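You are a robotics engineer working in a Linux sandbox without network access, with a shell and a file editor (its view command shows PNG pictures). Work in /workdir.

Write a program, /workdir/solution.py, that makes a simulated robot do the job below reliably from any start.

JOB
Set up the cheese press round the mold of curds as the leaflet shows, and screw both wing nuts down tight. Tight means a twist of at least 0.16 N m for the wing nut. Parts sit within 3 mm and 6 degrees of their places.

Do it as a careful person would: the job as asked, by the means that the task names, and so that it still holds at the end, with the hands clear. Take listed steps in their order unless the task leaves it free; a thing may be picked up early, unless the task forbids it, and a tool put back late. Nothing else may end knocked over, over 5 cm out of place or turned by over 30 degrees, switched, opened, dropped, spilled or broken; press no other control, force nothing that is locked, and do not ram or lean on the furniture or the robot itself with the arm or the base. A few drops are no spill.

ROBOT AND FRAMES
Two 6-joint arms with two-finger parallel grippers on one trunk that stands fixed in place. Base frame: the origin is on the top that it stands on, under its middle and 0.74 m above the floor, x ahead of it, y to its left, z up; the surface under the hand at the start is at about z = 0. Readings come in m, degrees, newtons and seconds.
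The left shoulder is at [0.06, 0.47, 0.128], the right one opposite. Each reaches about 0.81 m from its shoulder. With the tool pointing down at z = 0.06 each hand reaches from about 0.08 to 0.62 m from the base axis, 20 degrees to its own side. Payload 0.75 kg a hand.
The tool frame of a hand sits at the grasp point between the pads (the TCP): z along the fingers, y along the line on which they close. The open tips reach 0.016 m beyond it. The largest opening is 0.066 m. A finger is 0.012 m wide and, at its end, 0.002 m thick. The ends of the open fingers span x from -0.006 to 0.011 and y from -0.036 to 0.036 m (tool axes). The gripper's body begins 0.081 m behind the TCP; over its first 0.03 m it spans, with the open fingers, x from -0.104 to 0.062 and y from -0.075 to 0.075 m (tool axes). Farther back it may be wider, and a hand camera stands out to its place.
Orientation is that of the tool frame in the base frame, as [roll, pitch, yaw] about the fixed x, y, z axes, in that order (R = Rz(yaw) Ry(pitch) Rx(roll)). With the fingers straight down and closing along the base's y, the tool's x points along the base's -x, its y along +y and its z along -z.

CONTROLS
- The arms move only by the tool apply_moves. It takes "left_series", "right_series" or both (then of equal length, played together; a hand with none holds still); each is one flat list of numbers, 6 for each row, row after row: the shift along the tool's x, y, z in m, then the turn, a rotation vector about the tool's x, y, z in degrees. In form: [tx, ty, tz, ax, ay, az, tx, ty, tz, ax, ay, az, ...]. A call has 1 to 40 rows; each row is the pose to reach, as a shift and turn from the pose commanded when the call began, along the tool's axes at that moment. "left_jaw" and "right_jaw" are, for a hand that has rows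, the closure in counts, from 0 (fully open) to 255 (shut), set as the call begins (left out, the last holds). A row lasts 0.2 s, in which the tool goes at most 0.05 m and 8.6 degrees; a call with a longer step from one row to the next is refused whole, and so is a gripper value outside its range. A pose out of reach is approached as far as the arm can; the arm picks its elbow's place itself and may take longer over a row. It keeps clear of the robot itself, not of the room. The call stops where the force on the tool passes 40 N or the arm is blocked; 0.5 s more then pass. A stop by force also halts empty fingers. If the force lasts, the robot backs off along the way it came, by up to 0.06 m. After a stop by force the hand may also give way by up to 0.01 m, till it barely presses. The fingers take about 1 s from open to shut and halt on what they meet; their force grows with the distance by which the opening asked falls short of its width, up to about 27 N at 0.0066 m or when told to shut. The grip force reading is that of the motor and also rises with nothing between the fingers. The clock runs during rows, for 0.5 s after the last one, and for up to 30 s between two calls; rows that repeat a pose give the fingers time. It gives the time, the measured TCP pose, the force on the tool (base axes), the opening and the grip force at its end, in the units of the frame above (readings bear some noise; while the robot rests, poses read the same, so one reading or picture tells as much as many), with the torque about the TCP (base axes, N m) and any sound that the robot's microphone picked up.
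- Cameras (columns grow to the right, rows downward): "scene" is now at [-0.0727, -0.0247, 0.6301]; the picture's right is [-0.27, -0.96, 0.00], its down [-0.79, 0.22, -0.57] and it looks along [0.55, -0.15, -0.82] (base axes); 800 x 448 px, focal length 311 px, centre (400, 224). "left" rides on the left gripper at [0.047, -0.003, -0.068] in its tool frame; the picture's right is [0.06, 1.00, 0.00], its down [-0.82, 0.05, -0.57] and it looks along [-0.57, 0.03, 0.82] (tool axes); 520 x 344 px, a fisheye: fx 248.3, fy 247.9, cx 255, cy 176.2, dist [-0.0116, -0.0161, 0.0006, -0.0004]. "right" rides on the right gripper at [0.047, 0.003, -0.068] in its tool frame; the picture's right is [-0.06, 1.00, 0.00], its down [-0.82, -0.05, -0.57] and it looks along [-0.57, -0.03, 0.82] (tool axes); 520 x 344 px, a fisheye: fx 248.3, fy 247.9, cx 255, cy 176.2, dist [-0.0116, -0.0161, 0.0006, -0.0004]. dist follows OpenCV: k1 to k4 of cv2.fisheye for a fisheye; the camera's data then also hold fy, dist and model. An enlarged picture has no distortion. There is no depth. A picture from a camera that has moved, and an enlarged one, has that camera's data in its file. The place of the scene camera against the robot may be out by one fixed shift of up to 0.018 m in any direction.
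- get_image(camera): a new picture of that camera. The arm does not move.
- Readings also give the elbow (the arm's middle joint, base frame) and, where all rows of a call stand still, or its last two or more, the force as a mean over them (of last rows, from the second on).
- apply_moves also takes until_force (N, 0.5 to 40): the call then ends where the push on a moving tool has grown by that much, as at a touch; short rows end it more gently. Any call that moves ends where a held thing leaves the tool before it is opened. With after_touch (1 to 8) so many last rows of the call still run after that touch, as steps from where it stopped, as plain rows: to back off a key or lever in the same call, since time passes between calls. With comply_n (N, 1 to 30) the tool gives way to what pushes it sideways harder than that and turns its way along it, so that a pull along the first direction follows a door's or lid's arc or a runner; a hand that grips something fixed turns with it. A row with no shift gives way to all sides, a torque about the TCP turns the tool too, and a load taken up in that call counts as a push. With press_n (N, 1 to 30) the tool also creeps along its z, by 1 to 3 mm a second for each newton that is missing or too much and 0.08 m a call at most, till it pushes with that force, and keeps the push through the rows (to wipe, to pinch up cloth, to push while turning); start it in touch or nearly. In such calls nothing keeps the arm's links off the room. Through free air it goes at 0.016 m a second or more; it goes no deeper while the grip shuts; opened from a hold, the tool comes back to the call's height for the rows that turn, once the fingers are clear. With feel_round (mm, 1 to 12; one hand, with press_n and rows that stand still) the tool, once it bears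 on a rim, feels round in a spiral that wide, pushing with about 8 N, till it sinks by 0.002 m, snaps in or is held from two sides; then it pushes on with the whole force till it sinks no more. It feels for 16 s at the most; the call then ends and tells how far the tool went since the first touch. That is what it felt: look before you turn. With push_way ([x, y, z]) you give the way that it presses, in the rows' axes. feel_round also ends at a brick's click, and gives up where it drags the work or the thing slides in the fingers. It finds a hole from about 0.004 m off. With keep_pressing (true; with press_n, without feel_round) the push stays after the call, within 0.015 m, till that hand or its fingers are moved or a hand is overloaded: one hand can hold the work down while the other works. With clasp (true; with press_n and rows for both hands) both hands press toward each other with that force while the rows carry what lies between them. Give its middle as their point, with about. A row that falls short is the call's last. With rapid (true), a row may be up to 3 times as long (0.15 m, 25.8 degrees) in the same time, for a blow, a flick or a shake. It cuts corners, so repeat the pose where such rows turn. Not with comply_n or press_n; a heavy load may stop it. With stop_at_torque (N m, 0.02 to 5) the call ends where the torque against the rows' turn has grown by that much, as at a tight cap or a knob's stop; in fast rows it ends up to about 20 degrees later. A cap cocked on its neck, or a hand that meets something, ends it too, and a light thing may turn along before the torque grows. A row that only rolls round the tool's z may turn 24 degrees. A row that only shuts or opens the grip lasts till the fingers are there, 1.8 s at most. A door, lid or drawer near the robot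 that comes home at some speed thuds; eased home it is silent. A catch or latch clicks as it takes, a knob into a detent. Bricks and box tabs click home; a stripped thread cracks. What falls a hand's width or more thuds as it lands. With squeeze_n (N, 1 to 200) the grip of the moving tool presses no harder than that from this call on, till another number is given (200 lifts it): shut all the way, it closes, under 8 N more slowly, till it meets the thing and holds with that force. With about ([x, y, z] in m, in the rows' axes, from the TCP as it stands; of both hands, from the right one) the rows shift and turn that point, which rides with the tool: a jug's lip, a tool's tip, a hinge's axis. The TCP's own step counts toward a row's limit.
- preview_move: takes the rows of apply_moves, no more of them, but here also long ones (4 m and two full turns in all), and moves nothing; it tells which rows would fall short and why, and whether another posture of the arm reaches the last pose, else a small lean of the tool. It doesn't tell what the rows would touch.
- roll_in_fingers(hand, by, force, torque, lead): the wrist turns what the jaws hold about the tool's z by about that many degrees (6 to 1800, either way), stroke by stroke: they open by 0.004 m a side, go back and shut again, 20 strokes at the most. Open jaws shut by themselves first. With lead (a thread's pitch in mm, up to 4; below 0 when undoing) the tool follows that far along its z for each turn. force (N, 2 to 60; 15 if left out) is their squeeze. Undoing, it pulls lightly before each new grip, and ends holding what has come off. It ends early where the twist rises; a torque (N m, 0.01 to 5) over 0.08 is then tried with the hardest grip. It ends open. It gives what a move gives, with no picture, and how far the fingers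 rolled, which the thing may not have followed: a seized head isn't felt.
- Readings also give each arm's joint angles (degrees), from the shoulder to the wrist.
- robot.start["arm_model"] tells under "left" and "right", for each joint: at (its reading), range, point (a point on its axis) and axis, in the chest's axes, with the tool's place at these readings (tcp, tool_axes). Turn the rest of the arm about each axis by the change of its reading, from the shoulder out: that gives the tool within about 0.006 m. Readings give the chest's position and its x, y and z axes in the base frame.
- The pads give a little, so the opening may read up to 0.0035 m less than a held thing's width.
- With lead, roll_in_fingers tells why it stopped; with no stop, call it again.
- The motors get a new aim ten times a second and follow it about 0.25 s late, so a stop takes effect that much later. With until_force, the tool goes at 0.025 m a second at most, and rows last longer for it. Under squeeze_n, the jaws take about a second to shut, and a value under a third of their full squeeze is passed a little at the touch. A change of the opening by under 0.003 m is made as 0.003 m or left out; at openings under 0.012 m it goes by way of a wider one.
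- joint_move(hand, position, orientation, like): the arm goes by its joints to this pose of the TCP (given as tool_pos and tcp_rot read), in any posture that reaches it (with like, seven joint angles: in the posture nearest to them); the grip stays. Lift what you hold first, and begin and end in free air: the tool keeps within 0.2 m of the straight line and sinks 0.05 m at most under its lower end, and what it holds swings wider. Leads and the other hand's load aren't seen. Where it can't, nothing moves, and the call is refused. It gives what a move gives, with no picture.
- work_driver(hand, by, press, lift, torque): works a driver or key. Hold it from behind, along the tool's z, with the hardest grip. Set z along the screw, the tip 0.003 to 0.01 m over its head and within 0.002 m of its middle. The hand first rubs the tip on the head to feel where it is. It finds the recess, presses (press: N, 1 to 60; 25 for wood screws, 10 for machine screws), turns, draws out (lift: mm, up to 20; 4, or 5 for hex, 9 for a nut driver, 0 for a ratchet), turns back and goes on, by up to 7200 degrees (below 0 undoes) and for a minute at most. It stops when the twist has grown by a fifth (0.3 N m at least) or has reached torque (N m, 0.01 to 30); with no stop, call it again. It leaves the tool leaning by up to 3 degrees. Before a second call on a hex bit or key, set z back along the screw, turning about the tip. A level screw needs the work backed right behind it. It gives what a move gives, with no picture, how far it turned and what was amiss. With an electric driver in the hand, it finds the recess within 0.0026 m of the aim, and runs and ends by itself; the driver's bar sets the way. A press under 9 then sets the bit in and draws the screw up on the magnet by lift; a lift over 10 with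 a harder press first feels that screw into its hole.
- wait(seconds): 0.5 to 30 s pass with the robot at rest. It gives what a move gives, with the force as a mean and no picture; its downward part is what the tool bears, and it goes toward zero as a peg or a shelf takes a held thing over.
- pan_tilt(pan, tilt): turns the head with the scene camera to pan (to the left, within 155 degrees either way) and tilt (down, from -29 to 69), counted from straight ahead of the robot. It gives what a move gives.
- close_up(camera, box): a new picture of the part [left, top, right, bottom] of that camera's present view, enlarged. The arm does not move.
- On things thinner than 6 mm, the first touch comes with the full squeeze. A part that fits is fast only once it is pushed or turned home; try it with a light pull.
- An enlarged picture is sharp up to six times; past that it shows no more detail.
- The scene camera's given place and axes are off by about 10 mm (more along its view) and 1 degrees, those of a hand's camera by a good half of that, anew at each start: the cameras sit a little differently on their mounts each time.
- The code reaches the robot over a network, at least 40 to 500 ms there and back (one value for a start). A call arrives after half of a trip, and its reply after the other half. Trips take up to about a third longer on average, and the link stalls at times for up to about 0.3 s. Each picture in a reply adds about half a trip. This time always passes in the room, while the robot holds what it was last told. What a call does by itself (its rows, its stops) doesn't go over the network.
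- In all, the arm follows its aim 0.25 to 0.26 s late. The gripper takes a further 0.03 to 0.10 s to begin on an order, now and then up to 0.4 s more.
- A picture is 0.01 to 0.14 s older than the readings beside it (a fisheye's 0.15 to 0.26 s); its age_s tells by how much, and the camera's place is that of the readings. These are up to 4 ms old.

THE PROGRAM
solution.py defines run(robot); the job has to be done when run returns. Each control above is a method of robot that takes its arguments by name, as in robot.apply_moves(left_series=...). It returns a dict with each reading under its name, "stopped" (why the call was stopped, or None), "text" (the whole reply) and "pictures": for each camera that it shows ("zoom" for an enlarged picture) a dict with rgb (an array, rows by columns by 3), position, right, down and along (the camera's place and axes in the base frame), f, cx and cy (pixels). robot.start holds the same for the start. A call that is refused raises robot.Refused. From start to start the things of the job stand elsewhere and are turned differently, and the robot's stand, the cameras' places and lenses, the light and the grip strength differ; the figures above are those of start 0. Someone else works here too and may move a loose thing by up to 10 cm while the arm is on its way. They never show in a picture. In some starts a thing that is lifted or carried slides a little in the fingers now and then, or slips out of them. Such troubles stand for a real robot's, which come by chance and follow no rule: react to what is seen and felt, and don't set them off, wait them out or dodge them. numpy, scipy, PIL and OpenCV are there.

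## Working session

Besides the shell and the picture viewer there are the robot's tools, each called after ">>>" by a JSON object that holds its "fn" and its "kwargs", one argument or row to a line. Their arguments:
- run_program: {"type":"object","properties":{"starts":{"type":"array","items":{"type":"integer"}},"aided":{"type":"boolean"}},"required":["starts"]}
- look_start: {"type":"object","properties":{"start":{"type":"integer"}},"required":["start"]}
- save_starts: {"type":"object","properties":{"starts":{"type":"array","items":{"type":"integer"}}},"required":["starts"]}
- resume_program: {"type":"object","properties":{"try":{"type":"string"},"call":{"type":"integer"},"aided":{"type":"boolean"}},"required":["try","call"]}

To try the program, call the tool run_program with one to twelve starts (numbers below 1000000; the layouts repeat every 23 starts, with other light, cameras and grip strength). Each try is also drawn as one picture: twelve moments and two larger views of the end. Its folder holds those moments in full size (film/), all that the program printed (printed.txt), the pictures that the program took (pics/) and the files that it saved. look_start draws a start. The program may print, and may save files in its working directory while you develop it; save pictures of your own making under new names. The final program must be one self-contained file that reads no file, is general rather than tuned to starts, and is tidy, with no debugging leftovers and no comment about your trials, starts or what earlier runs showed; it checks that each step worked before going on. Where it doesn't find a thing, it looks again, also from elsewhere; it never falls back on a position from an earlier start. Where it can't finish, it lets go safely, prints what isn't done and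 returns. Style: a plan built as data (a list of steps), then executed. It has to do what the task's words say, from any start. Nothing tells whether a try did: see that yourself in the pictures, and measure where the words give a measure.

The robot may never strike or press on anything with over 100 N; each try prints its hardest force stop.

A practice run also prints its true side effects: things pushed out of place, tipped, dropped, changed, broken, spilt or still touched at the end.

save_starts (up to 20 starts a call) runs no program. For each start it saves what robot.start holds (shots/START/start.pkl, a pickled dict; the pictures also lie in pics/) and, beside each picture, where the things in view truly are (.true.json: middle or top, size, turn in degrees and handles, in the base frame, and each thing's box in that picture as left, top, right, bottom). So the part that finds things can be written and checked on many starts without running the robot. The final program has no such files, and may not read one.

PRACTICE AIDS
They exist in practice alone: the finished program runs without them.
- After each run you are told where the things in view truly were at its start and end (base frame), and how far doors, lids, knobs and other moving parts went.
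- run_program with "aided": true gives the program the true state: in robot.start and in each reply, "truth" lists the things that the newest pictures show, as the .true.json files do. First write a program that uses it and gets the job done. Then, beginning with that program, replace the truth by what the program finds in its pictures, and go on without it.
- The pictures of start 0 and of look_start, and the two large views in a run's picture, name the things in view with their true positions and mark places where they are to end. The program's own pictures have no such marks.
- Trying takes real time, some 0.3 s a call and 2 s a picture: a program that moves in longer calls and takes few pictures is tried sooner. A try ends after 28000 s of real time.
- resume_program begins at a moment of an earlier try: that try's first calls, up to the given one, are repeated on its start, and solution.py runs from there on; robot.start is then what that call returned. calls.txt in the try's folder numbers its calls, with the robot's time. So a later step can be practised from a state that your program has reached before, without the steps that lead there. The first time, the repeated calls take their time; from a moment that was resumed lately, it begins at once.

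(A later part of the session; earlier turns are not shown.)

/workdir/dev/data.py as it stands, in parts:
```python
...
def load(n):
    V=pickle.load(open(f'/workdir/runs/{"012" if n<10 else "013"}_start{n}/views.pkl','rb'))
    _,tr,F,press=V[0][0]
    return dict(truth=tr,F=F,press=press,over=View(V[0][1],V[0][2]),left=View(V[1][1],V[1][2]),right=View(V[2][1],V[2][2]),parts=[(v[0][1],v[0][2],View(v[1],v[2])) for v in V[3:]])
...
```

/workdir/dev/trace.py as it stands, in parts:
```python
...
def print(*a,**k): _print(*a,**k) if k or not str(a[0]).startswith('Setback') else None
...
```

>>> {"fn": "run_program", "kwargs": {
  "starts": [1,4,5,6,7,8,9,10,12,14,16,19],
  "aided": true
}}

```text
start 1: the program ran to its end; ended at 1354 s after 731 calls; force stops 0; side effects: none; picture: runs/031_start1/film.png
truly, at the start (base frame, m): drip pan middle [0.24, 0.305, 0.021], turned -57.0 degrees; cheese mold middle [0.414, 0.319, 0.053], turned -171.0 degrees; follower disc middle [0.333, -0.329, 0.026], turned 0.0 degrees; pusher block middle [0.308, -0.492, 0.035], turned -75.0 degrees; cross bar middle [0.453, -0.395, 0.02], turned 103.0 degrees; thrust collar middle [0.205, -0.224, 0.017], turned 9.0 degrees; thrust collar middle [0.16, -0.369, 0.007], turned -20.0 degrees; wing nut middle [0.215, -0.349, 0.019], turned 166.0 degrees; wing nut middle [0.225, -0.482, 0.019], turned -23.0 degrees; blue peg board middle [0.358, -0.363, 0.009], turned -91.0 degrees; blue cutting board middle [0.341, 0.292, 0.005], turned -93.0 degrees; cheese press base middle [0.305, -0.05, 0.095], turned -90.0 degrees
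truly, at the end (base frame, m): drip pan middle [0.305, -0.05, 0.044], turned -105.0 degrees; cheese mold middle [0.304, -0.051, 0.079], turned 150.0 degrees; follower disc middle [0.304, -0.051, 0.105], turned 32.0 degrees; pusher block middle [0.304, -0.051, 0.124], turned -34.0 degrees; cross bar middle [0.306, -0.049, 0.159], turned 90.0 degrees; thrust collar middle [0.305, 0.05, 0.176], turned 100.0 degrees; thrust collar middle [0.305, -0.15, 0.176], turned -3.0 degrees; wing nut middle [0.305, 0.05, 0.195], turned 85.0 degrees; wing nut middle [0.305, -0.15, 0.195], turned -30.0 degrees; blue peg board middle [0.358, -0.363, 0.009], turned -91.0 degrees; blue cutting board middle [0.341, 0.292, 0.005], turned -93.0 degrees
The right wing nut bore a twist of 0.41 N m.
The left wing nut bore a twist of 0.48 N m.
The press is set up and tight.
cpu 240

start 4: the program ran to its end; ended at 384 s after 189 calls; force stops 0; side effects: none; picture: runs/031_start4/film.png
truly, at the start (base frame, m): drip pan middle [0.183, 0.321, 0.021], turned 6.0 degrees; cheese mold middle [0.473, 0.351, 0.053], turned 65.0 degrees; follower disc middle [0.358, -0.229, 0.026], turned 158.0 degrees; pusher block middle [0.396, -0.43, 0.035], turned 18.0 degrees; cross bar middle [0.455, -0.305, 0.02], turned -90.0 degrees; thrust collar middle [0.251, -0.257, 0.017], turned 81.0 degrees; thrust collar middle [0.17, -0.269, 0.007], turned 28.0 degrees; wing nut middle [0.223, -0.354, 0.019], turned -161.0 degrees; wing nut middle [0.249, -0.44, 0.019], turned -141.0 degrees; cheese press base middle [0.305, 0.0, 0.095], turned -90.0 degrees; blue peg board middle [0.355, -0.305, 0.009], turned -90.0 degrees; cheese press leaflet middle [0.645, 0.0, 0.133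], turned -90.0 degrees; blue cutting board middle [0.32, 0.346, 0.005], turned -100.0 degrees
truly, at the end (base frame, m): drip pan middle [0.307, 0.0, 0.044], turned -58.0 degrees; cheese mold middle [0.438, 0.331, 0.053], turned 68.0 degrees; follower disc middle [0.358, -0.229, 0.026], turned 158.0 degrees; pusher block middle [0.396, -0.43, 0.035], turned 18.0 degrees; cross bar middle [0.455, -0.305, 0.02], turned -90.0 degrees; thrust collar middle [0.251, -0.257, 0.017], turned 81.0 degrees; thrust collar middle [0.17, -0.269, 0.007], turned 28.0 degrees; wing nut middle [0.223, -0.354, 0.019], turned -161.0 degrees; wing nut middle [0.249, -0.44, 0.019], turned -141.0 degrees; blue cutting board middle [0.323, 0.347, 0.005], turned -100.0 degrees; blue peg board middle [0.355, -0.305, 0.009], turned -90.0 degrees
Not done: mold, follower, pusher, cross bar, right collar, left collar, right wing nut, left wing nut, running the left wing nut down, tightening the right wing nut, tightening the left wing nut
cpu 61

start 5: the program ran to its end; ended at 1259 s after 425 calls; force stops 0; side effects: none; picture: runs/031_start5/film.png
truly, at the start (base frame, m): drip pan middle [0.222, 0.24, 0.021], turned -84.0 degrees; cheese mold middle [0.426, 0.333, 0.053], turned -64.0 degrees; follower disc middle [0.339, -0.317, 0.026], turned 84.0 degrees; pusher block middle [0.342, -0.541, 0.021], turned -7.0 degrees; cross bar middle [0.461, -0.447, 0.02], turned 101.0 degrees; thrust collar middle [0.188, -0.32, 0.017], turned 99.0 degrees; thrust collar middle [0.187, -0.378, 0.017], turned 39.0 degrees; wing nut middle [0.279, -0.452, 0.019], turned -88.0 degrees; wing nut middle [0.233, -0.295, 0.019], turned 60.0 degrees; blue peg board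 middle [0.348, -0.358, 0.009], turned -94.0 degrees; blue cutting board middle [0.326, 0.291, 0.005], turned -95.0 degrees
truly, at the end (base frame, m): drip pan middle [0.305, -0.05, 0.044], turned -95.0 degrees; cheese mold middle [0.305, -0.049, 0.079], turned -121.0 degrees; follower disc middle [0.304, -0.049, 0.105], turned 110.0 degrees; pusher block middle [0.304, -0.049, 0.124], turned 44.0 degrees; cross bar middle [0.305, -0.05, 0.16], turned 90.0 degrees; thrust collar middle [0.305, -0.15, 0.17], turned 94.0 degrees; thrust collar middle [0.187, -0.378, 0.017], turned 39.0 degrees; wing nut middle [0.279, -0.455, 0.019], turned -88.0 degrees; wing nut middle [0.233, -0.295, 0.019], turned 60.0 degrees; blue peg board middle [0.348, -0.358, 0.009], turned -94.0 degrees; blue cutting board middle [0.326, 0.291, 0.005], turned -95.0 degrees
Not done: right collar, left collar, right wing nut, left wing nut, running the left wing nut down, tightening the right wing nut, tightening the left wing nut
cpu 420

start 6: the program ran to its end; ended at 1371 s after 779 calls; force stops 0; side effects: none; picture: runs/031_start6/film.png
truly, at the start (base frame, m): drip pan middle [0.181, 0.232, 0.021], turned 117.0 degrees; cheese mold middle [0.415, 0.24, 0.053], turned -14.0 degrees; follower disc middle [0.339, -0.28, 0.026], turned -167.0 degrees; pusher block middle [0.355, -0.495, 0.035], turned -44.0 degrees; cross bar middle [0.465, -0.312, 0.02], turned -110.0 degrees; thrust collar middle [0.254, -0.3, 0.017], turned 170.0 degrees; thrust collar middle [0.247, -0.486, 0.017], turned -91.0 degrees; wing nut middle [0.174, -0.227, 0.009], turned -36.0 degrees; wing nut middle [0.161, -0.329, 0.009], turned -83.0 degrees; blue peg board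 middle [0.363, -0.363, 0.009], turned -91.0 degrees; blue cutting board middle [0.35, 0.236, 0.005], turned -89.0 degrees; cheese press base middle [0.305, -0.05, 0.095], turned -90.0 degrees
truly, at the end (base frame, m): drip pan middle [0.305, -0.052, 0.044], turned 152.0 degrees; cheese mold middle [0.305, -0.053, 0.079], turned -59.0 degrees; follower disc middle [0.305, -0.053, 0.105], turned -139.0 degrees; pusher block middle [0.305, -0.053, 0.124], turned 26.0 degrees; cross bar middle [0.305, -0.05, 0.159], turned -90.0 degrees; thrust collar middle [0.305, 0.049, 0.176], turned -51.0 degrees; thrust collar middle [0.305, -0.151, 0.176], turned -38.0 degrees; wing nut middle [0.305, -0.15, 0.195], turned -30.0 degrees; wing nut middle [0.305, 0.05, 0.195], turned 39.0 degrees; blue peg board middle [0.363, -0.363, 0.009], turned -91.0 degrees; blue cutting board middle [0.35, 0.236, 0.005], turned -89.0 degrees
The right wing nut bore a twist of 0.55 N m.
The left wing nut bore a twist of 0.41 N m.
The press is set up and tight.
cpu 259

start 7: the program ran to its end; ended at 1601 s after 879 calls; force stops 0; side effects: none; picture: runs/031_start7/film.png
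truly, at the start (base frame, m): drip pan middle [0.24, 0.402, 0.021], turned -7.0 degrees; cheese mold middle [0.409, 0.419, 0.053], turned -47.0 degrees; follower disc middle [0.311, -0.199, 0.026], turned 162.0 degrees; pusher block middle [0.41, -0.358, 0.035], turned -136.0 degrees; cross bar middle [0.469, -0.179, 0.02], turned 102.0 degrees; thrust collar middle [0.226, -0.218, 0.017], turned 85.0 degrees; thrust collar middle [0.277, -0.303, 0.017], turned 36.0 degrees; wing nut middle [0.207, -0.382, 0.019], turned -79.0 degrees; wing nut middle [0.163, -0.313, 0.009], turned 32.0 degrees; cheese press base middle [0.305, 0.05, 0.095], turned -90.0 degrees; blue peg board middle [0.355, -0.255, 0.009], turned -90.0 degrees; cheese press leaflet middle [0.644, 0.055, 0.133], turned -90.0 degrees; blue cutting board middle [0.332, 0.373, 0.005], turned -96.0 degrees
truly, at the end (base frame, m): drip pan middle [0.306, 0.05, 0.044], turned -71.0 degrees; cheese mold middle [0.306, 0.05, 0.079], turned -90.0 degrees; follower disc middle [0.307, 0.049, 0.105], turned -175.0 degrees; pusher block middle [0.307, 0.05, 0.124], turned -79.0 degrees; cross bar middle [0.305, 0.051, 0.159], turned 90.0 degrees; thrust collar middle [0.305, 0.15, 0.176], turned 159.0 degrees; thrust collar middle [0.305, -0.05, 0.176], turned 56.0 degrees; wing nut middle [0.305, -0.05, 0.195], turned -18.0 degrees; wing nut middle [0.305, 0.15, 0.195], turned -55.0 degrees; blue cutting board middle [0.332, 0.373, 0.005], turned -96.0 degrees; blue peg board middle [0.355, -0.255, 0.009], turned -90.0 degrees
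The right wing nut bore a twist of 0.42 N m.
The left wing nut bore a twist of 0.55 N m.
The press is set up and tight.
cpu 332

start 8: the program ran to its end; ended at 584 s after 338 calls; force stops 0; side effects: cp collar1 is still touched; picture: runs/031_start8/film.png
truly, at the start (base frame, m): drip pan middle [0.194, 0.172, 0.021], turned -87.0 degrees; cheese mold middle [0.441, 0.299, 0.053], turned -83.0 degrees; follower disc middle [0.363, -0.33, 0.026], turned -19.0 degrees; pusher block middle [0.393, -0.43, 0.035], turned 25.0 degrees; cross bar middle [0.455, -0.373, 0.02], turned -93.0 degrees; thrust collar middle [0.143, -0.319, 0.007], turned -121.0 degrees; thrust collar middle [0.208, -0.441, 0.017], turned 124.0 degrees; wing nut middle [0.217, -0.324, 0.019], turned 137.0 degrees; wing nut middle [0.172, -0.381, 0.009], turned 143.0 degrees; blue cutting board middle [0.32, 0.237, 0.005], turned -89.0 degrees; blue peg board middle [0.355, -0.369, 0.009], turned -93.0 degrees
truly, at the end (base frame, m): drip pan middle [0.305, -0.05, 0.044], turned -87.0 degrees; cheese mold middle [0.307, -0.049, 0.079], turned -120.0 degrees; follower disc middle [0.307, -0.049, 0.105], turned 17.0 degrees; pusher block middle [0.308, -0.048, 0.124], turned 73.0 degrees; cross bar middle [0.305, -0.05, 0.159], turned -90.0 degrees; thrust collar middle [0.305, -0.149, 0.176], turned -124.0 degrees; thrust collar middle [0.307, 0.049, 0.223], turned 42.0 degrees; wing nut middle [0.217, -0.324, 0.019], turned 137.0 degrees; wing nut middle [0.172, -0.381, 0.009], turned 143.0 degrees; cheese press base middle [0.305, -0.05, 0.095], turned -90.0 degrees; blue cutting board middle [0.32, 0.237, 0.005], turned -89.0 degrees; cheese press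 leaflet middle [0.645, -0.05, 0.133], turned -90.0 degrees
Not done: left collar, right wing nut, left wing nut, running the left wing nut down, tightening the right wing nut, tightening the left wing nut
cpu 102

start 9: the program ran to its end; ended at 1167 s after 462 calls; force stops 0; side effects: none; picture: runs/031_start9/film.png
truly, at the start (base frame, m): drip pan middle [0.195, 0.253, 0.021], turned 85.0 degrees; cheese mold middle [0.411, 0.219, 0.053], turned -65.0 degrees; follower disc middle [0.356, -0.385, 0.026], turned -118.0 degrees; pusher block middle [0.518, -0.31, 0.035], turned -156.0 degrees; cross bar middle [0.455, -0.355, 0.02], turned -90.0 degrees; thrust collar middle [0.148, -0.336, 0.007], turned -166.0 degrees; thrust collar middle [0.195, -0.196, 0.01], turned -179.0 degrees; wing nut middle [0.249, -0.343, 0.019], turned 51.0 degrees; wing nut middle [0.196, -0.376, 0.019], turned 109.0 degrees; blue peg board middle [0.355, -0.355, 0.009], turned -90.0 degrees; blue cutting board middle [0.32, 0.274, 0.005], turned -80.0 degrees
truly, at the end (base frame, m): drip pan middle [0.305, -0.049, 0.044], turned 76.0 degrees; cheese mold middle [0.304, -0.049, 0.079], turned -87.0 degrees; follower disc middle [0.304, -0.048, 0.105], turned -72.0 degrees; pusher block middle [0.304, -0.049, 0.124], turned -108.0 degrees; cross bar middle [0.305, -0.05, 0.16], turned -90.0 degrees; thrust collar middle [0.305, -0.15, 0.17], turned -161.0 degrees; thrust collar middle [0.195, -0.196, 0.01], turned -179.0 degrees; wing nut middle [0.25, -0.341, 0.019], turned 51.0 degrees; wing nut middle [0.197, -0.379, 0.019], turned 109.0 degrees; blue peg board middle [0.355, -0.355, 0.009], turned -90.0 degrees; blue cutting board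 middle [0.32, 0.274, 0.005], turned -80.0 degrees
Not done: right collar, left collar, right wing nut, left wing nut, running the left wing nut down, tightening the right wing nut, tightening the left wing nut
cpu 442

start 10: the program ran to its end; ended at 1272 s after 638 calls; force stops 0; side effects: none; picture: runs/031_start10/film.png
truly, at the start (base frame, m): drip pan middle [0.19, 0.308, 0.021], turned 154.0 degrees; cheese mold middle [0.363, 0.296, 0.053], turned -109.0 degrees; follower disc middle [0.427, -0.255, 0.026], turned -171.0 degrees; pusher block middle [0.396, -0.435, 0.035], turned -23.0 degrees; cross bar middle [0.461, -0.369, 0.02], turned 0.0 degrees; thrust collar middle [0.242, -0.35, 0.017], turned 15.0 degrees; thrust collar middle [0.146, -0.203, 0.007], turned 47.0 degrees; wing nut middle [0.174, -0.313, 0.009], turned 92.0 degrees; wing nut middle [0.174, -0.385, 0.009], turned -137.0 degrees; cheese press base middle [0.305, 0.0, 0.095], turned -90.0 degrees; blue peg board middle [0.354, -0.322, 0.009], turned -88.0 degrees; cheese press leaflet middle [0.645, 0.0, 0.133], turned -90.0 degrees; blue cutting board middle [0.354, 0.329, 0.005], turned -90.0 degrees
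truly, at the end (base frame, m): drip pan middle [0.305, -0.001, 0.044], turned 97.0 degrees; cheese mold middle [0.307, -0.002, 0.079], turned -137.0 degrees; follower disc middle [0.307, -0.001, 0.105], turned -135.0 degrees; pusher block middle [0.307, 0.0, 0.124], turned 17.0 degrees; cross bar middle [0.306, 0.0, 0.159], turned 90.0 degrees; thrust collar middle [0.305, -0.1, 0.176], turned 40.0 degrees; thrust collar middle [0.305, 0.1, 0.176], turned 124.0 degrees; wing nut middle [0.305, -0.1, 0.195], turned -20.0 degrees; wing nut middle [0.305, 0.1, 0.195], turned -83.0 degrees; blue cutting board middle [0.354, 0.329, 0.005], turned -90.0 degrees; blue peg board middle [0.354, -0.322, 0.009], turned -88.0 degrees
The right wing nut bore a twist of 0.49 N m.
The left wing nut bore a twist of 0.50 N m.
The press is set up and tight.
cpu 202

start 12: the program ran to its end; ended at 1475 s after 829 calls; force stops 0; side effects: none; picture: runs/031_start12/film.png
truly, at the start (base frame, m): drip pan middle [0.214, 0.316, 0.021], turned 141.0 degrees; cheese mold middle [0.468, 0.365, 0.053], turned 21.0 degrees; follower disc middle [0.307, -0.393, 0.026], turned -87.0 degrees; pusher block middle [0.329, -0.279, 0.035], turned -54.0 degrees; cross bar middle [0.431, -0.383, 0.02], turned 70.0 degrees; thrust collar middle [0.29, -0.105, 0.012], turned -125.0 degrees; thrust collar middle [0.177, -0.403, 0.007], turned -29.0 degrees; wing nut middle [0.14, -0.335, 0.009], turned 86.0 degrees; wing nut middle [0.222, -0.163, 0.019], turned -43.0 degrees; blue peg board middle [0.355, -0.255, 0.009], turned -90.0 degrees; blue cutting board middle [0.347, 0.347, 0.005], turned -89.0 degrees
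truly, at the end (base frame, m): drip pan middle [0.307, 0.05, 0.044], turned 170.0 degrees; cheese mold middle [0.307, 0.05, 0.079], turned -17.0 degrees; follower disc middle [0.307, 0.051, 0.105], turned 9.0 degrees; pusher block middle [0.307, 0.051, 0.124], turned -8.0 degrees; cross bar middle [0.306, 0.05, 0.159], turned 90.0 degrees; thrust collar middle [0.305, 0.15, 0.176], turned -74.0 degrees; thrust collar middle [0.306, -0.05, 0.176], turned -71.0 degrees; wing nut middle [0.305, 0.15, 0.195], turned -50.0 degrees; wing nut middle [0.306, -0.05, 0.195], turned -57.0 degrees; blue cutting board middle [0.347, 0.347, 0.005], turned -89.0 degrees; blue peg board middle [0.355, -0.255, 0.009], turned -90.0 degrees
The right wing nut bore a twist of 0.43 N m.
The left wing nut bore a twist of 0.48 N m.
The press is set up and tight.
cpu 293

start 14: the program ran to its end; ended at 2958 s after 1111 calls; force stops 0; side effects: none; picture: runs/031_start14/film.png
truly, at the start (base frame, m): drip pan middle [0.235, 0.285, 0.021], turned -74.0 degrees; cheese mold middle [0.443, 0.248, 0.053], turned -33.0 degrees; follower disc middle [0.312, -0.251, 0.026], turned -58.0 degrees; pusher block middle [0.387, -0.421, 0.035], turned 4.0 degrees; cross bar middle [0.455, -0.355, 0.02], turned -90.0 degrees; thrust collar middle [0.293, -0.4, 0.017], turned 89.0 degrees; thrust collar middle [0.196, -0.354, 0.017], turned -155.0 degrees; wing nut middle [0.179, -0.262, 0.01], turned -103.0 degrees; wing nut middle [0.224, -0.508, 0.009], turned 28.0 degrees; blue cutting board middle [0.308, 0.249, 0.005], turned -96.0 degrees; blue peg board middle [0.355, -0.355, 0.009], turned -90.0 degrees
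truly, at the end (base frame, m): drip pan middle [0.306, -0.052, 0.044], turned -86.0 degrees; cheese mold middle [0.306, -0.053, 0.079], turned -69.0 degrees; follower disc middle [0.307, -0.052, 0.105], turned -25.0 degrees; pusher block middle [0.307, -0.052, 0.124], turned 27.0 degrees; cross bar middle [0.305, -0.049, 0.159], turned -90.0 degrees; thrust collar middle [0.305, -0.15, 0.176], turned 157.0 degrees; thrust collar middle [0.305, 0.05, 0.176], turned 1.0 degrees; wing nut middle [0.305, 0.05, 0.202], turned -170.0 degrees; wing nut middle [0.305, -0.15, 0.201], turned 99.0 degrees; blue peg board middle [0.355, -0.355, 0.009], turned -90.0 degrees; blue cutting board middle [0.308, 0.249, 0.005], turned -96.0 degrees
Not done: left wing nut, running the left wing nut down, tightening the right wing nut, tightening the left wing nut
cpu 656

start 16: the program ran to its end; ended at 1732 s after 892 calls; force stops 0; side effects: none; picture: runs/031_start16/film.png
truly, at the start (base frame, m): drip pan middle [0.222, 0.315, 0.021], turned -141.0 degrees; cheese mold middle [0.458, 0.291, 0.053], turned 171.0 degrees; follower disc middle [0.34, -0.29, 0.026], turned -90.0 degrees; pusher block middle [0.556, -0.398, 0.021], turned -81.0 degrees; cross bar middle [0.349, -0.497, 0.02], turned -94.0 degrees; thrust collar middle [0.191, -0.296, 0.017], turned -67.0 degrees; thrust collar middle [0.153, -0.254, 0.007], turned -61.0 degrees; wing nut middle [0.25, -0.434, 0.019], turned -78.0 degrees; wing nut middle [0.167, -0.383, 0.009], turned 117.0 degrees; blue peg board middle [0.355, -0.355, 0.009], turned -90.0 degrees; blue cutting board middle [0.347, 0.276, 0.005], turned -82.0 degrees; cheese press base middle [0.305, -0.05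, 0.095], turned -90.0 degrees
truly, at the end (base frame, m): drip pan middle [0.305, -0.05, 0.044], turned 144.0 degrees; cheese mold middle [0.305, -0.05, 0.079], turned 115.0 degrees; follower disc middle [0.305, -0.049, 0.105], turned -59.0 degrees; pusher block middle [0.306, -0.048, 0.124], turned -118.0 degrees; cross bar middle [0.305, -0.05, 0.159], turned -90.0 degrees; thrust collar middle [0.305, 0.05, 0.176], turned -22.0 degrees; thrust collar middle [0.305, -0.15, 0.176], turned -77.0 degrees; wing nut middle [0.305, 0.05, 0.195], turned 24.0 degrees; wing nut middle [0.305, -0.15, 0.195], turned -29.0 degrees; blue peg board middle [0.355, -0.355, 0.009], turned -90.0 degrees; blue cutting board middle [0.347, 0.276, 0.005], turned -82.0 degrees
The right wing nut bore a twist of 0.54 N m.
Not done: tightening the left wing nut
cpu 308

start 19: the program ran to its end; ended at 1699 s after 829 calls; force stops 0; side effects: none; picture: runs/031_start19/film.png
truly, at the start (base frame, m): drip pan middle [0.196, 0.29, 0.021], turned 19.0 degrees; cheese mold middle [0.456, 0.393, 0.053], turned 167.0 degrees; follower disc middle [0.328, -0.192, 0.026], turned -88.0 degrees; pusher block middle [0.271, -0.426, 0.021], turned 173.0 degrees; cross bar middle [0.445, -0.253, 0.02], turned -88.0 degrees; thrust collar middle [0.194, -0.284, 0.017], turned 31.0 degrees; thrust collar middle [0.185, -0.368, 0.017], turned 73.0 degrees; wing nut middle [0.238, -0.409, 0.012], turned 114.0 degrees; wing nut middle [0.232, -0.204, 0.019], turned -91.0 degrees; blue peg board middle [0.345, -0.256, 0.009], turned -88.0 degrees; blue cutting board middle [0.343, 0.333, 0.005], turned -90.0 degrees
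truly, at the end (base frame, m): drip pan middle [0.306, 0.049, 0.044], turned -10.0 degrees; cheese mold middle [0.306, 0.05, 0.079], turned 127.0 degrees; follower disc middle [0.306, 0.05, 0.105], turned -68.0 degrees; pusher block middle [0.306, 0.05, 0.124], turned 129.0 degrees; cross bar middle [0.305, 0.05, 0.159], turned -90.0 degrees; thrust collar middle [0.305, -0.05, 0.176], turned 41.0 degrees; thrust collar middle [0.305, 0.149, 0.176], turned 121.0 degrees; wing nut middle [0.305, 0.15, 0.195], turned 53.0 degrees; wing nut middle [0.305, -0.05, 0.195], turned -118.0 degrees; blue cutting board middle [0.343, 0.333, 0.005], turned -90.0 degrees; blue peg board middle [0.345, -0.256, 0.009], turned -88.0 degrees
The right wing nut bore a twist of 0.45 N m.
The left wing nut bore a twist of 0.46 N m.
The press is set up and tight.
cpu 281
```

```bash
cd /workdir; f(){ awk -v s="$2" 'index($0,"STEP " s){p=1} p' runs/031_start$1/trace.txt | cut -c1-230 | head -$3; }; echo ==4; f 4 mold 45; echo ==5; f 5 "cross bar" 32; echo ==9;  f 9 "cross bar" 22
```

```text
==4
[104] STEP mold t 229.3
[108]  seen mold 0.74 [471.04 351.2   52.49] tilt 0.2 roll -0 err [-0.13 -0.57 -0.51]
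[108]  move left cost 0.21 width 3 open 17 gripcost 0.00 lean 0 0 to [304.07   1.1   37.  ] 0 0.1 s 
[117]   held mold 0.34 [ -0.2   0.    3.   -1.5 -11.1  -0.4] gap 3.6 err [14.27 -1.37 25.71]
[117] SETBACK the part is not seen in the fingers ['persist', 'mount', 'take', 'check_load']
[122] SETBACK the left hand is held back ['persist', 'recover', 'clear_hands', 'put_back', 'align']
[127] SETBACK the left hand is held back ['persist', 'recover', 'clear_hands', 'put_back', 'align']
[132] SETBACK the left hand is held back ['persist', 'recover', 'clear_hands', 'put_back', 'align']
[137] SETBACK the left hand is held back ['persist', 'recover', 'clear_hands', 'put_back', 'align']
[142] SETBACK the left hand is held back ['persist', 'recover', 'clear_hands', 'put_back', 'align']
[147] SETBACK the left hand is held back ['persist', 'recover', 'clear_hands', 'put_back', 'align']
[155] SETBACK the left hand is held back ['persist', 'recover', 'clear_hands', 'put_back', 'align']
[166] SETBACK the left hand is held back ['persist', 'recover', 'clear_hands', 'put_back', 'align']
[166] STEP clearing the hands t 346.2
[171] SETBACK the left hand is held back ['finish', 'clear_hands', 'put_back', 'align']
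[176] SETBACK the left hand is held back ['persist', 'recover', 'clear_hands', 'put_back', 'align']
[181] SETBACK the left hand is held back ['persist', 'recover', 'clear_hands', 'put_back', 'align']
[183] SETBACK the left arm was stopped: stopped in row 6 (left hand): the held thing left the tool; the commanded pose is now the measured one ['persist', 'recover', 'clear_hands', 'put_back', 'lift', 'slide']
[189] found 2 views 11 s {'mold': [[437, 331, 52]], 'follower': [[355, -229, 25]], 'pusher': [[393, -429, 34]], 'bar': [[451, -304, 20]], 'collar': [[248, -256, 16], [166, -268, 6]], 'nut': [[244, -436, 19], [218, -352, 19]]}
==5
[241] STEP cross bar t 541.5
[246]  seen bar 0.87 [ 479.74 -421.59   19.76] tilt 0.1 roll 0 err [-0.2   0.01 -0.24]
[246]  move right cost 0.92 width 36 open 52 gripcost 0.20 lean 0 0 to [318.82 -26.65 148.28] 0 0.4 s 
[259]   held bar 0.94 [-0.1  0.4 -0.5 -0.1  0.  -0.3] gap 35.4 err [-0.45 -0.11  0.07]
[265]   held bar 0.93 [-0.2 -0.1  0.8  0.3 -0.1  0. ] gap 35.4 err [-0.25  0.32 -0.08]
[282]   lowered [318.9 -27.1 194.5] -> [318.7 -27.  148.7] left 0.4 [-0.3, 0.1, 3.8] err [-0.07 -0.39 -0.28]
[289]  seen bar 0.83 [318.7  -26.88 158.44] tilt 1.0 roll -0 err [-0.11 -0.23 -0.56]
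[289] STEP right collar t 635.6
[294]  seen collar 0.92 [ 205.71 -297.83   17.  ] tilt 0.1 roll -0 err [-0.61  0.3  -0.  ]
[294]  move right cost 1.46 width 22 open 36 gripcost 0.40 lean 0 0 to [ 320.11 -126.64  168.28] 0 4.2 s 
[302]   held collar 0.78 [ 0.6  0.  -0.5  3.1 -0.3  0. ] gap 20.3 err [ 0.18 -0.24  0.07]
[305]   held collar 0.81 [ 0.  -0.1  0.1 -0.1 -0.1 -0. ] gap 20.3 err [ 0.09 -0.42  0.04]
[317]   lowered [ 320.4 -126.7  194.4] -> [ 320.1 -126.8  164.6] left -3.6 [0.3, -1.1, 2.6] err [-0.   -0.14  0.64]
[324]  seen collar 0.84 [ 319.79 -126.99  170.19] tilt 4.4 roll -0 err [-0.32 -0.35  0.19]
[324]  no move 3.8
[324]  no move 6.5
[324]  no move 5.7
[324] SETBACK no grip is free ['main', 'persist', 'mount', 'next_move']
[328] found 2 views 4 s {'collar': [[320, -127, 170], [205, -356, 16]], 'nut': [[250, -272, 19], [301, -432, 19]]}
[332]  seen collar 0.83 [ 319.92 -126.99  170.25] tilt 4.2 roll 4 err [-0.19 -0.34  0.25]
[332]  no move 4.1
[332]  no move 6.9
[332]  no move 5.4
[332] SETBACK no grip is free ['main', 'persist', 'mount', 'next_move']
[337] found 2 views 5 s {'collar': [[320, -127, 170], [205, -356, 16]], 'nut': [[250, -272, 19], [301, -432, 19]]}
[341]  seen collar 0.83 [ 319.62 -127.14  170.07] tilt 3.3 roll -2 err [-0.49 -0.5   0.07]
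[341]  no move 3.7
[341]  no move 6.3
[341]  no move 5.4
[341] SETBACK no grip is free ['main', 'persist', 'mount', 'next_move']
[346] found 2 views 5 s {'collar': [[320, -127, 170], [205, -356, 16]], 'nut': [[250, -272, 19], [301, -432, 19]]}
[350]  seen collar 0.88 [ 319.58 -127.    169.69] tilt 3.8 roll -1 err [-0.53 -0.35 -0.31]
==9
[211] STEP cross bar t 415.7
[216]  seen bar 0.94 [ 468.91 -362.68   19.46] tilt 0.8 roll -0 err [ 0.08  0.07 -0.54]
[216]  move right cost 0.96 width 36 open 52 gripcost 0.20 lean 1 0 to [317.91 -58.2  148.46] 0 0.3 s 
[225]   held bar 0.93 [-0.1 -0.2 -0.5 -0.7 -0.1  0.1] gap 35.3 err [-0.01  0.22 -0.78]
[229]   held bar 0.94 [ 0.1 -0.  -0.2  0.   0.1 -0.1] gap 35.3 err [ 0.14  0.28 -0.09]
[235]   align 6 calls [-0.2  0.1  0.1 -0.3 -0.3 -0. ]
[251]   lowered [317.8 -58.2 195.1] -> [317.9 -57.6 148.9] left 0.4 [1.1, 3.2, 8.8] err [ 0.04 -0.4  -0.1 ]
[258]  seen bar 0.88 [317.75 -57.35 158.79] tilt 0.7 roll 0 err [-0.16 -0.14 -0.21]
[258] STEP right collar t 487.4
[262]  seen collar 0.90 [ 161.78 -344.77    6.54] tilt 1.1 roll 0 err [-0.   -0.09 -0.46]
[270]  move right cost 1.94 width 22 open 36 gripcost 0.40 lean 7 8 to [ 318.21 -158.2   168.46] 0 5.0 s 
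[278]   held collar 0.84 [ 0.3  0.5 -0.5  1.4 -0.6 -0.3] gap 20.8 err [ 0.14 -0.83 -0.08]
[282]   held collar 0.84 [-0.1  0.1 -0.1  0.2  0.6 -0. ] gap 20.8 err [-0.14 -0.09  0.64]
[293]   lowered [ 318.6 -158.8  195. ] -> [ 318.7 -158.   164.2] left -4.2 [-1.3, -1.9, 3.3] err [0.43 0.2  0.24]
[300]  seen collar 0.84 [ 318.4  -159.    170.89] tilt 0.5 roll 0 err [ 0.19 -0.8   0.89]
[300]  move right cost 3.91 width 22 open 36 gripcost 0.40 lean 0 0 to [ 318.21 -158.2   168.46] 0 4.1 s 
[310]   held collar 0.86 [-0.3  0.3 -0.7  0.9  2.2  0. ] gap 20.1 err [ 0.09 -0.26 -0.3 ]
[312]   held collar 0.83 [-0.   0.   0.  -0.1 -0.1  0. ] gap 20.1 err [ 0.13 -0.56  0.43]
[322]   lowered [ 318.  -158.5  193.9] -> [ 318.8 -158.1  167.1] left -1.3 [3.5, 5.8, 0.5] err [-0.39  0.07  0.15]
[329]  seen collar 0.79 [ 317.95 -158.43  171.95] tilt 1.8 roll 1 err [-0.27 -0.23  1.95]
[329]  move right cost 3.36 width 22 open 36 gripcost 0.40 lean 2 0 to [ 318.21 -158.2   168.46] 0 4.1 s 
[341]   held collar 0.83 [ 0.4 -0.   1.2 -0.3 -1.9 -0. ] gap 20.5 err [-0.37 -0.08  0.54]
```

```bash
cd /workdir; cat dev/mont.py; ls runs/031_start5/ | grep -E "_(246|289|305|324)_"; ls runs/031_start9/ | grep -E "_(216|258|300)_"; python3 - <<'E'
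import pickle
for s in (5,9,1,6):
    L=pickle.load(open(f'/workdir/runs/031_start{s}/log.pkl','rb')); last={}
    for i,(n,k,r) in enumerate(L[:345]):
        for t in r.get('truth') or []:
            if 'bar' in t['name'] or ('collar' in t['name'] and t['centre'][2]>.15): last[t['name']]=(i,t)
    for i,t in last.values(): print(s,i,t)
E
```

```text
import sys
from PIL import Image, ImageDraw
def mont(files,out,cols=3,w=520,labels=None):
    ims=[Image.open(f).convert('RGB') if isinstance(f,str) else Image.fromarray(f) for f in files]
    ims=[i.resize((w,int(i.height*w/i.width)),Image.LANCZOS) if i.width!=w else i for i in ims]
    rows=[ims[i:i+cols] for i in range(0,len(ims),cols)]
    H=sum(max(i.height for i in r) for r in rows)
    M=Image.new('RGB',(w*min(cols,len(ims)),H)); y=0;k=0
    d=ImageDraw.Draw(M)
    for r in rows:
        for j,i in enumerate(r):
            M.paste(i,(j*w,y))
            lab=labels[k] if labels else (files[k].split('/')[-1][:-4] if isinstance(files[k],str) else str(k))
            d.rectangle((j*w,y,j*w+6*len(lab)+4,y+12),fill=(0,0,0)); d.text((j*w+2,y),lab,fill=(255,255,0)); k+=1
        y+=max(i.height for i in r)
    M.save(out)
if __name__=='__main__':
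    mont(sys.argv[4:],sys.argv[1],int(sys.argv[2]),int(sys.argv[3]))
v029_246_seen_bar.jpg
v030_246_seen_bar.jpg
v035_289_seen_bar.jpg
v036_289_seen_bar.jpg
v040_305_held_collar.jpg
v041_324_seen_collar.jpg
v042_324_seen_collar.jpg
v025_216_seen_bar.jpg
v026_216_seen_bar.jpg
v031_258_seen_bar.jpg
v032_258_seen_bar.jpg
v037_300_seen_collar.jpg
v038_300_seen_collar.jpg
5 344 {'name': 'cross bar', 'centre': [0.305, -0.05, 0.16], 'size': [0.24, 0.036, 0.02], 'yaw': 90.0, 'tilt': 4, 'foot_top_z': [0.142, 0.179]}
5 344 {'name': 'thrust collar', 'centre': [0.305, -0.15, 0.17], 'size': [0.022, 0.021, 0.014], 'yaw': 94.0, 'tilt': 4, 'foot_top_z': [0.162, 0.178]}
9 344 {'name': 'cross bar', 'centre': [0.305, -0.05, 0.16], 'size': [0.24, 0.036, 0.02], 'yaw': -90.0, 'tilt': 4, 'foot_top_z': [0.142, 0.179]}
9 344 {'name': 'thrust collar', 'centre': [0.305, -0.149, 0.2], 'size': [0.022, 0.021, 0.014], 'yaw': -160.0, 'tilt': 2, 'foot_top_z': [0.192, 0.207]}
1 344 {'name': 'cross bar', 'centre': [0.306, -0.049, 0.159], 'size': [0.24, 0.036, 0.02], 'yaw': 90.0, 'tilt': 0, 'foot_top_z': [0.149, 0.169]}
1 344 {'name': 'thrust collar', 'centre': [0.305, -0.15, 0.176], 'size': [0.022, 0.021, 0.014], 'yaw': -3.0, 'tilt': 0, 'foot_top_z': [0.169, 0.183]}
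6 344 {'name': 'cross bar', 'centre': [0.305, -0.05, 0.159], 'size': [0.24, 0.036, 0.02], 'yaw': -90.0, 'tilt': 0, 'foot_top_z': [0.149, 0.169]}
6 344 {'name': 'thrust collar', 'centre': [0.304, -0.15, 0.179], 'size': [0.022, 0.021, 0.014], 'yaw': -38.0, 'tilt': 0, 'foot_top_z': [0.172, 0.186]}
```

```bash
cd /workdir; python3 - <<'E'
import pickle
L=pickle.load(open(f'/workdir/runs/031_start4/log.pkl','rb'))
for i,(n,k,r) in list(enumerate(L))[112:135]:
    t=[t for t in r.get('truth') or [] if 'mold' in t['name']]
    print(i,n,{a:b for a,b in k.items() if 'series' not in a and a!='box'},r.get('left_tool_pos'),r.get('left_ft_force'),r.get('left_finger_gap'),r.get('left_gripper_force'),t and (t[0]['centre'],t[0]['tilt'],t[0]['foot_top_z']))
E
python3 dev/mont.py pics/a.png 2 520 runs/031_start4/v*_117_*; f(){ awk -v s="$2" 'index($0,"STEP " s){p=1} p' runs/031_start$1/trace.txt | cut -c1-230 | head -$3; }; echo ==8; f 8 "left collar" 30; echo ==14; f 14 "left wing" 60 | tail -42; echo ==16;  f 16 "tightening the right" 32
```

```text
112 close_up {'camera': 'left'} None None None None ([0.473, 0.351, 0.053], 0, [0.01, 0.095])
113 apply_moves {} [0.441, 0.3114, 0.089] [0.1, -1.1, 1.8] 0.018 0.1 ([0.473, 0.351, 0.053], 0, [0.01, 0.095])
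114 close_up {'camera': 'left'} None None None None ([0.473, 0.351, 0.053], 0, [0.01, 0.095])
115 apply_moves {'left_jaw': 255} [0.4409, 0.3123, 0.0878] [-0.4, 0.9, 3.0] 0.0036 33.1 ([0.47, 0.353, 0.053], 0, [0.01, 0.095])
116 apply_moves {} [0.4381, 0.312, 0.1234] [1.9, -0.1, -7.2] 0.0036 33.4 ([0.461, 0.348, 0.061], 11, [0.006, 0.115])
117 close_up {'camera': 'left'} None None None None ([0.461, 0.348, 0.061], 11, [0.006, 0.115])
118 apply_moves {'left_jaw': 255} [0.4383, 0.3116, 0.1249] [1.4, -1.2, -6.1] 0.0036 32.9 ([0.461, 0.347, 0.061], 12, [0.006, 0.117])
119 apply_moves {} [0.4378, 0.3127, 0.1632] [2.0, -0.9, -9.1] 0.004 33.2 ([0.453, 0.34, 0.092], 23, [0.027, 0.157])
120 apply_moves {} [0.4373, 0.3038, 0.1344] [-3.8, -4.0, 8.5] 0.0036 33.2 ([0.454, 0.335, 0.066], 20, [0.003, 0.129])
121 apply_moves {} [0.4362, 0.3007, 0.1323] [-7.6, -6.3, 15.5] 0.0036 32.6 ([0.454, 0.333, 0.065], 18, [0.003, 0.127])
122 apply_moves {} [0.4361, 0.3007, 0.132] [-7.2, -8.1, 16.4] 0.0036 33.0 ([0.454, 0.333, 0.065], 18, [0.003, 0.127])
123 apply_moves {'left_jaw': 255} [0.436, 0.3007, 0.1318] [-7.5, -7.4, 16.8] 0.0036 32.9 ([0.454, 0.333, 0.065], 18, [0.004, 0.126])
124 apply_moves {} [0.4445, 0.3222, 0.166] [1.1, -1.4, -7.9] 0.004 33.7 ([0.459, 0.35, 0.095], 23, [0.03, 0.16])
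125 apply_moves {} [0.4356, 0.2986, 0.1268] [-4.3, -3.9, 9.1] 0.0036 33.1 ([0.454, 0.336, 0.063], 15, [0.004, 0.122])
126 apply_moves {} [0.4396, 0.3106, 0.1345] [2.5, -5.2, 4.8] 0.0036 32.9 ([0.456, 0.342, 0.066], 20, [0.003, 0.129])
127 apply_moves {} [0.4419, 0.3074, 0.1336] [-10.9, -4.2, 10.6] 0.0036 32.5 ([0.457, 0.341, 0.066], 19, [0.003, 0.129])
128 apply_moves {'left_jaw': 255} [0.442, 0.3072, 0.1334] [-8.9, -3.7, 10.2] 0.0036 33.1 ([0.457, 0.34, 0.066], 19, [0.003, 0.129])
129 apply_moves {} [0.447, 0.3224, 0.1669] [2.2, -1.9, -8.2] 0.004 33.2 ([0.459, 0.351, 0.096], 24, [0.029, 0.162])
130 apply_moves {} [0.4387, 0.3057, 0.1311] [-2.5, -1.5, 7.0] 0.0036 33.1 ([0.454, 0.342, 0.065], 18, [0.003, 0.127])
131 apply_moves {} [0.4382, 0.3088, 0.1327] [3.9, -4.8, 3.2] 0.0036 33.5 ([0.454, 0.343, 0.066], 19, [0.003, 0.128])
132 apply_moves {} [0.4397, 0.3073, 0.132] [-8.5, -4.0, 9.6] 0.0036 33.3 ([0.455, 0.342, 0.065], 18, [0.003, 0.128])
133 apply_moves {'left_jaw': 255} [0.4399, 0.307, 0.1319] [-8.3, -3.3, 8.3] 0.0036 33.0 ([0.455, 0.342, 0.065], 18, [0.003, 0.128])
134 apply_moves {} [0.4437, 0.3191, 0.162] [2.0, -0.2, -7.3] 0.0036 33.2 ([0.456, 0.348, 0.091], 24, [0.024, 0.157])
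==8
[296] STEP left collar t 521.5
[300]  seen collar 0.88 [ 204.5 -432.1   16.6] tilt 0.7 roll -0 err [-0.53 -0.83 -0.4 ]
[304]  move right cost 2.76 width 22 open 36 gripcost 0.40 lean 16 15 to [303.76  59.38 168.16] 0 2.4 s 
[312]   held collar 0.90 [ 0.4  0.  -1.2  0.5 -0.5  0.1] gap 19.9 err [-0.15 -0.95  1.16]
[315]   held collar 0.86 [-1.3 -0.2  1.4 -0.   2.1 -0.1] gap 19.9 err [-0.83  0.2  -1.28]
[315] SETBACK the part sits too crookedly in the fingers ['persist', 'mount', 'insert', 'goal_for']
[316] SETBACK the right arm cannot reach there ['persist', 'recover', 'clear_hands', 'put_back', 'lift', 'slide']
[317] SETBACK the right arm cannot reach there ['persist', 'recover', 'clear_hands', 'put_back', 'lift', 'slide']
[318] SETBACK the right arm cannot reach there ['persist', 'recover', 'clear_hands', 'put_back', 'lift', 'slide']
[319] SETBACK the right arm cannot reach there ['persist', 'recover', 'clear_hands', 'put_back', 'lift', 'slide']
[320] SETBACK the right arm cannot reach there ['persist', 'recover', 'clear_hands', 'put_back', 'lift', 'slide']
[321] SETBACK the right arm cannot reach there ['persist', 'recover', 'clear_hands', 'put_back', 'lift', 'slide']
[322] SETBACK the right arm cannot reach there ['persist', 'recover', 'clear_hands', 'put_back', 'lift', 'slide']
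[323] SETBACK the right arm cannot reach there ['persist', 'recover', 'clear_hands', 'put_back', 'lift', 'slide']
[324] SETBACK the right arm cannot reach there ['persist', 'recover', 'clear_hands', 'put_back', 'lift', 'slide']
[325] SETBACK the right arm cannot reach there ['persist', 'recover', 'clear_hands', 'put_back', 'lift', 'slide']
[326] SETBACK the right arm cannot reach there ['persist', 'recover', 'clear_hands', 'put_back', 'lift', 'slide']
[326] STEP clearing the hands t 569.7
[327] SETBACK the right arm cannot reach there ['persist', 'finish', 'clear_hands', 'put_back', 'lift', 'slide']
[328] SETBACK the right arm cannot reach there ['persist', 'recover', 'clear_hands', 'put_back', 'lift', 'slide']
[329] SETBACK the right arm cannot reach there ['persist', 'recover', 'clear_hands', 'put_back', 'lift', 'slide']
[330] SETBACK the right arm cannot reach there ['persist', 'recover', 'clear_hands', 'put_back', 'lift', 'slide']
[331] SETBACK the right arm cannot reach there ['persist', 'recover', 'clear_hands', 'put_back', 'lift', 'slide']
[332] SETBACK the right arm cannot reach there ['persist', 'recover', 'clear_hands', 'put_back', 'lift', 'slide']
[333] SETBACK the right arm cannot reach there ['persist', 'recover', 'clear_hands', 'put_back', 'lift', 'slide']
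[334] SETBACK the right arm cannot reach there ['persist', 'recover', 'clear_hands', 'put_back', 'lift', 'slide']
[335] SETBACK the right arm cannot reach there ['persist', 'recover', 'clear_hands', 'put_back', 'lift', 'slide']
[336] SETBACK the right arm cannot reach there ['persist', 'recover', 'clear_hands', 'put_back', 'lift', 'slide']
[337] SETBACK the right arm cannot reach there ['persist', 'recover', 'clear_hands', 'put_back', 'lift', 'slide']
[338] SETBACK the right arm cannot reach there ['persist', 'recover', 'clear_hands', 'put_back', 'lift', 'slide']
==14
[529]   lowered [320.   55.  194.5] -> [320.7  54.6 189.8] left 3.8 [2.1, -4.2, 12.3] err [ 0.51  0.24 -0.47]
[534]   thread False dz 4.1 [-0.2  0.1 -6.4] gap 16.8 err [0.25 0.22 3.64]
[540]   align 6 calls [  0.6  -0.2 -10.8   1.3   0.6   0.1]
[541]   held nut 0.67 [-0.1 -0.3  4.6 -1.3  3.8  4.2] gap 16.8 err [ 0.37 -0.22  0.19]
[547] SETBACK the left arm was stopped: stopped in row 1 (left hand): the held thing left the tool; the commanded pose is now the measured one ['mount', 'insert', 'align', 'slide']
[552] found 2 views 1 s {'nut': [[494, 78, 11]]}
[556]  seen nut 0.16 [482.75 102.72   8.98] tilt 90.8 roll 1 err [ 162.56   48.28 -193.02]
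[560] found 2 views 1 s {'nut': [[489, -225, 19]]}
[564]  seen nut -0.11 [ 486.67 -222.76   27.19] tilt 94.6 roll 19 err [ 165.38  -77.2  -173.81]
[584] found 8 views 1 s {'nut': [[246, 30, 42]]}
[588]  seen nut 0.65 [248.55  28.02  24.06] tilt 78.6 roll -17 err [ -71.64  -26.42 -177.94]
[588]  no move 0.0
[588]  no move 3.7
[588]  no move 8.0
[588] SETBACK no grip is free ['main', 'persist', 'mount', 'next_move']
[594] found 2 views 1 s {'nut': [[370, 47, 42]]}
[599]  seen nut 0.00 [377.7   17.45  23.06] tilt 83.2 roll 19 err [  57.5   -36.99 -178.94]
[604] found 2 views 1 s {'nut': [[388, 78, 42]]}
[608]  seen nut 0.29 [399.1   74.98  41.94] tilt 98.0 roll 10 err [  78.91   20.54 -160.06]
[626] found 8 views 2 s {'nut': [[246, 29, 42]]}
[630]  seen nut 0.20 [252.03  30.2    4.89] tilt 80.6 roll -19 err [ -68.16  -24.24 -197.11]
[635] found 2 views 1 s {'nut': [[493, 78, 11]]}
[640]  seen nut 0.22 [470.1   97.88   9.77] tilt 84.4 roll 14 err [ 149.91   43.44 -192.23]
[661] found 8 views 1 s {'nut': [[265, 106, 9]]}
[667]  seen nut 0.25 [262.54 108.05  12.89] tilt 108.2 roll 3 err [ -57.65   53.61 -189.11]
[667] SETBACK the nut is not found ['main', 'persist', 'mount', 'locate']
[672] found 2 views 1 s {'nut': [[488, -224, 19]]}
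[676]  seen nut 0.25 [ 511.14 -210.07   15.43] tilt 99.9 roll 2 err [ 189.85  -64.51 -185.57]
[680] found 2 views 1 s {'nut': [[371, 47, 42]]}
[685]  seen nut 0.42 [380.66  58.4   25.16] tilt 90.7 roll 22 err [  60.47    3.96 -176.84]
[705] found 8 views 1 s {'nut': [[246, 111, 9]]}
[712]  seen nut 0.30 [224.65 124.45  18.4 ] tilt 99.2 roll -9 err [ -95.54   70.   -183.6 ]
[717] found 2 views 1 s {'nut': [[389, 78, 42]]}
[721]  seen nut 0.63 [385.75  69.48  14.51] tilt 82.8 roll 11 err [  65.56   15.04 -187.49]
[721]  no move 0.0
[721]  no move 3.5
[721]  no move 7.3
[721] SETBACK no grip is free ['main', 'persist', 'mount', 'next_move']
[726] found 2 views 1 s {'nut': [[371, 79, 42]]}
[730]  seen nut 1.00 [388.01  61.71  17.15] tilt 93.3 roll 35 err [  67.82    7.27 -184.85]
[730]  no move 0.0
[730]  no move 1.5
==16
[712] STEP tightening the right wing nut t 1329.1
[793]   turn right twist 0.54 z 183.8 calls 13 [0.1, 1.1, 0.9] err [ 0.09 -0.14  0.55] stopped in row 9 (right hand): the torque grew by the amount
[798]  seen nut 0.79 [ 300.13 -169.63  195.12] tilt 0.7 roll 0 err [ 0.19 -0.21  0.12]
[798] STEP tightening the left wing nut t 1492.2
[802]   held nut 0.46 [-0.3  0.4 -0.3 -0.  -0.  23.4] gap 55.8 err [ 0.11 -0.42 -0.6 ]
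[802]   held nut 0.46 [-1.   0.4 -0.2  0.  -0.  10.1] gap 55.8 err [ 0.78 -0.59 -0.55]
[802] SETBACK the left wing nut is not seen on its rod ['persist', 'screw', 'reach_nut', 'find_nut']
[807] found 2 views 0 s {}
[810]   held nut 0.49 [-0.3  0.1 -0.3 -0.  -0.  24.9] gap 55.8 err [ 0.15 -0.13 -0.58]
[810]   held nut 0.45 [-1.   0.  -0.4  0.  -0.  -3.2] gap 55.8 err [ 0.86 -0.25 -0.68]
[810] SETBACK the left wing nut is not seen on its rod ['persist', 'screw', 'reach_nut', 'find_nut']
[815] found 2 views 0 s {}
[818]   held nut 0.45 [-0.3  0.2 -0.3 -0.  -0.1 23.4] gap 55.8 err [ 0.15 -0.26 -0.59]
[818]   held nut 0.45 [-1.1  0.2 -0.4  0.  -0.  -3.4] gap 55.8 err [ 0.87 -0.43 -0.7 ]
[818] SETBACK the left wing nut is not seen on its rod ['persist', 'screw', 'reach_nut', 'find_nut']
[823] found 2 views 0 s {}
[826]   held nut 0.45 [-0.4  0.3 -0.3 -0.  -0.1 22.8] gap 55.8 err [ 0.26 -0.4  -0.63]
[826]   held nut 0.41 [-0.4  0.3 -0.3  0.  -0.  -2.8] gap 55.8 err [ 0.26 -0.33 -0.58]
[826] SETBACK the left wing nut is not seen on its rod ['persist', 'screw', 'reach_nut', 'find_nut']
[831] found 2 views 0 s {}
[834]   held nut 0.46 [-0.7  0.1 -0.4 -0.  -0.1 22.5] gap 55.8 err [ 0.59 -0.24 -0.73]
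[834]   held nut 0.42 [-0.6  0.3 -0.2  0.  -0.   8.3] gap 55.8 err [ 0.44 -0.37 -0.5 ]
[834] SETBACK the left wing nut is not seen on its rod ['persist', 'screw', 'reach_nut', 'find_nut']
[839] found 2 views 0 s {}
[842]   held nut 0.45 [-0.6  0.4 -0.3 -0.  -0.1 22.6] gap 55.8 err [ 0.34 -0.52 -0.64]
[842]   held nut 0.44 [-0.8  0.4 -0.4  0.  -0.   9.7] gap 55.8 err [ 0.62 -0.53 -0.72]
[842] SETBACK the left wing nut is not seen on its rod ['persist', 'screw', 'reach_nut', 'find_nut']
[847] found 2 views 0 s {}
[850]   held nut 0.45 [-0.4  0.2 -0.2 -0.  -0.  23.3] gap 55.8 err [ 0.27 -0.23 -0.53]
[850]   held nut 0.42 [-0.5  0.1 -0.2 -0.  -0.  -1.9] gap 55.8 err [ 0.38 -0.2  -0.54]
[850] SETBACK the left wing nut is not seen on its rod ['persist', 'screw', 'reach_nut', 'find_nut']
[855] found 2 views 0 s {}
```

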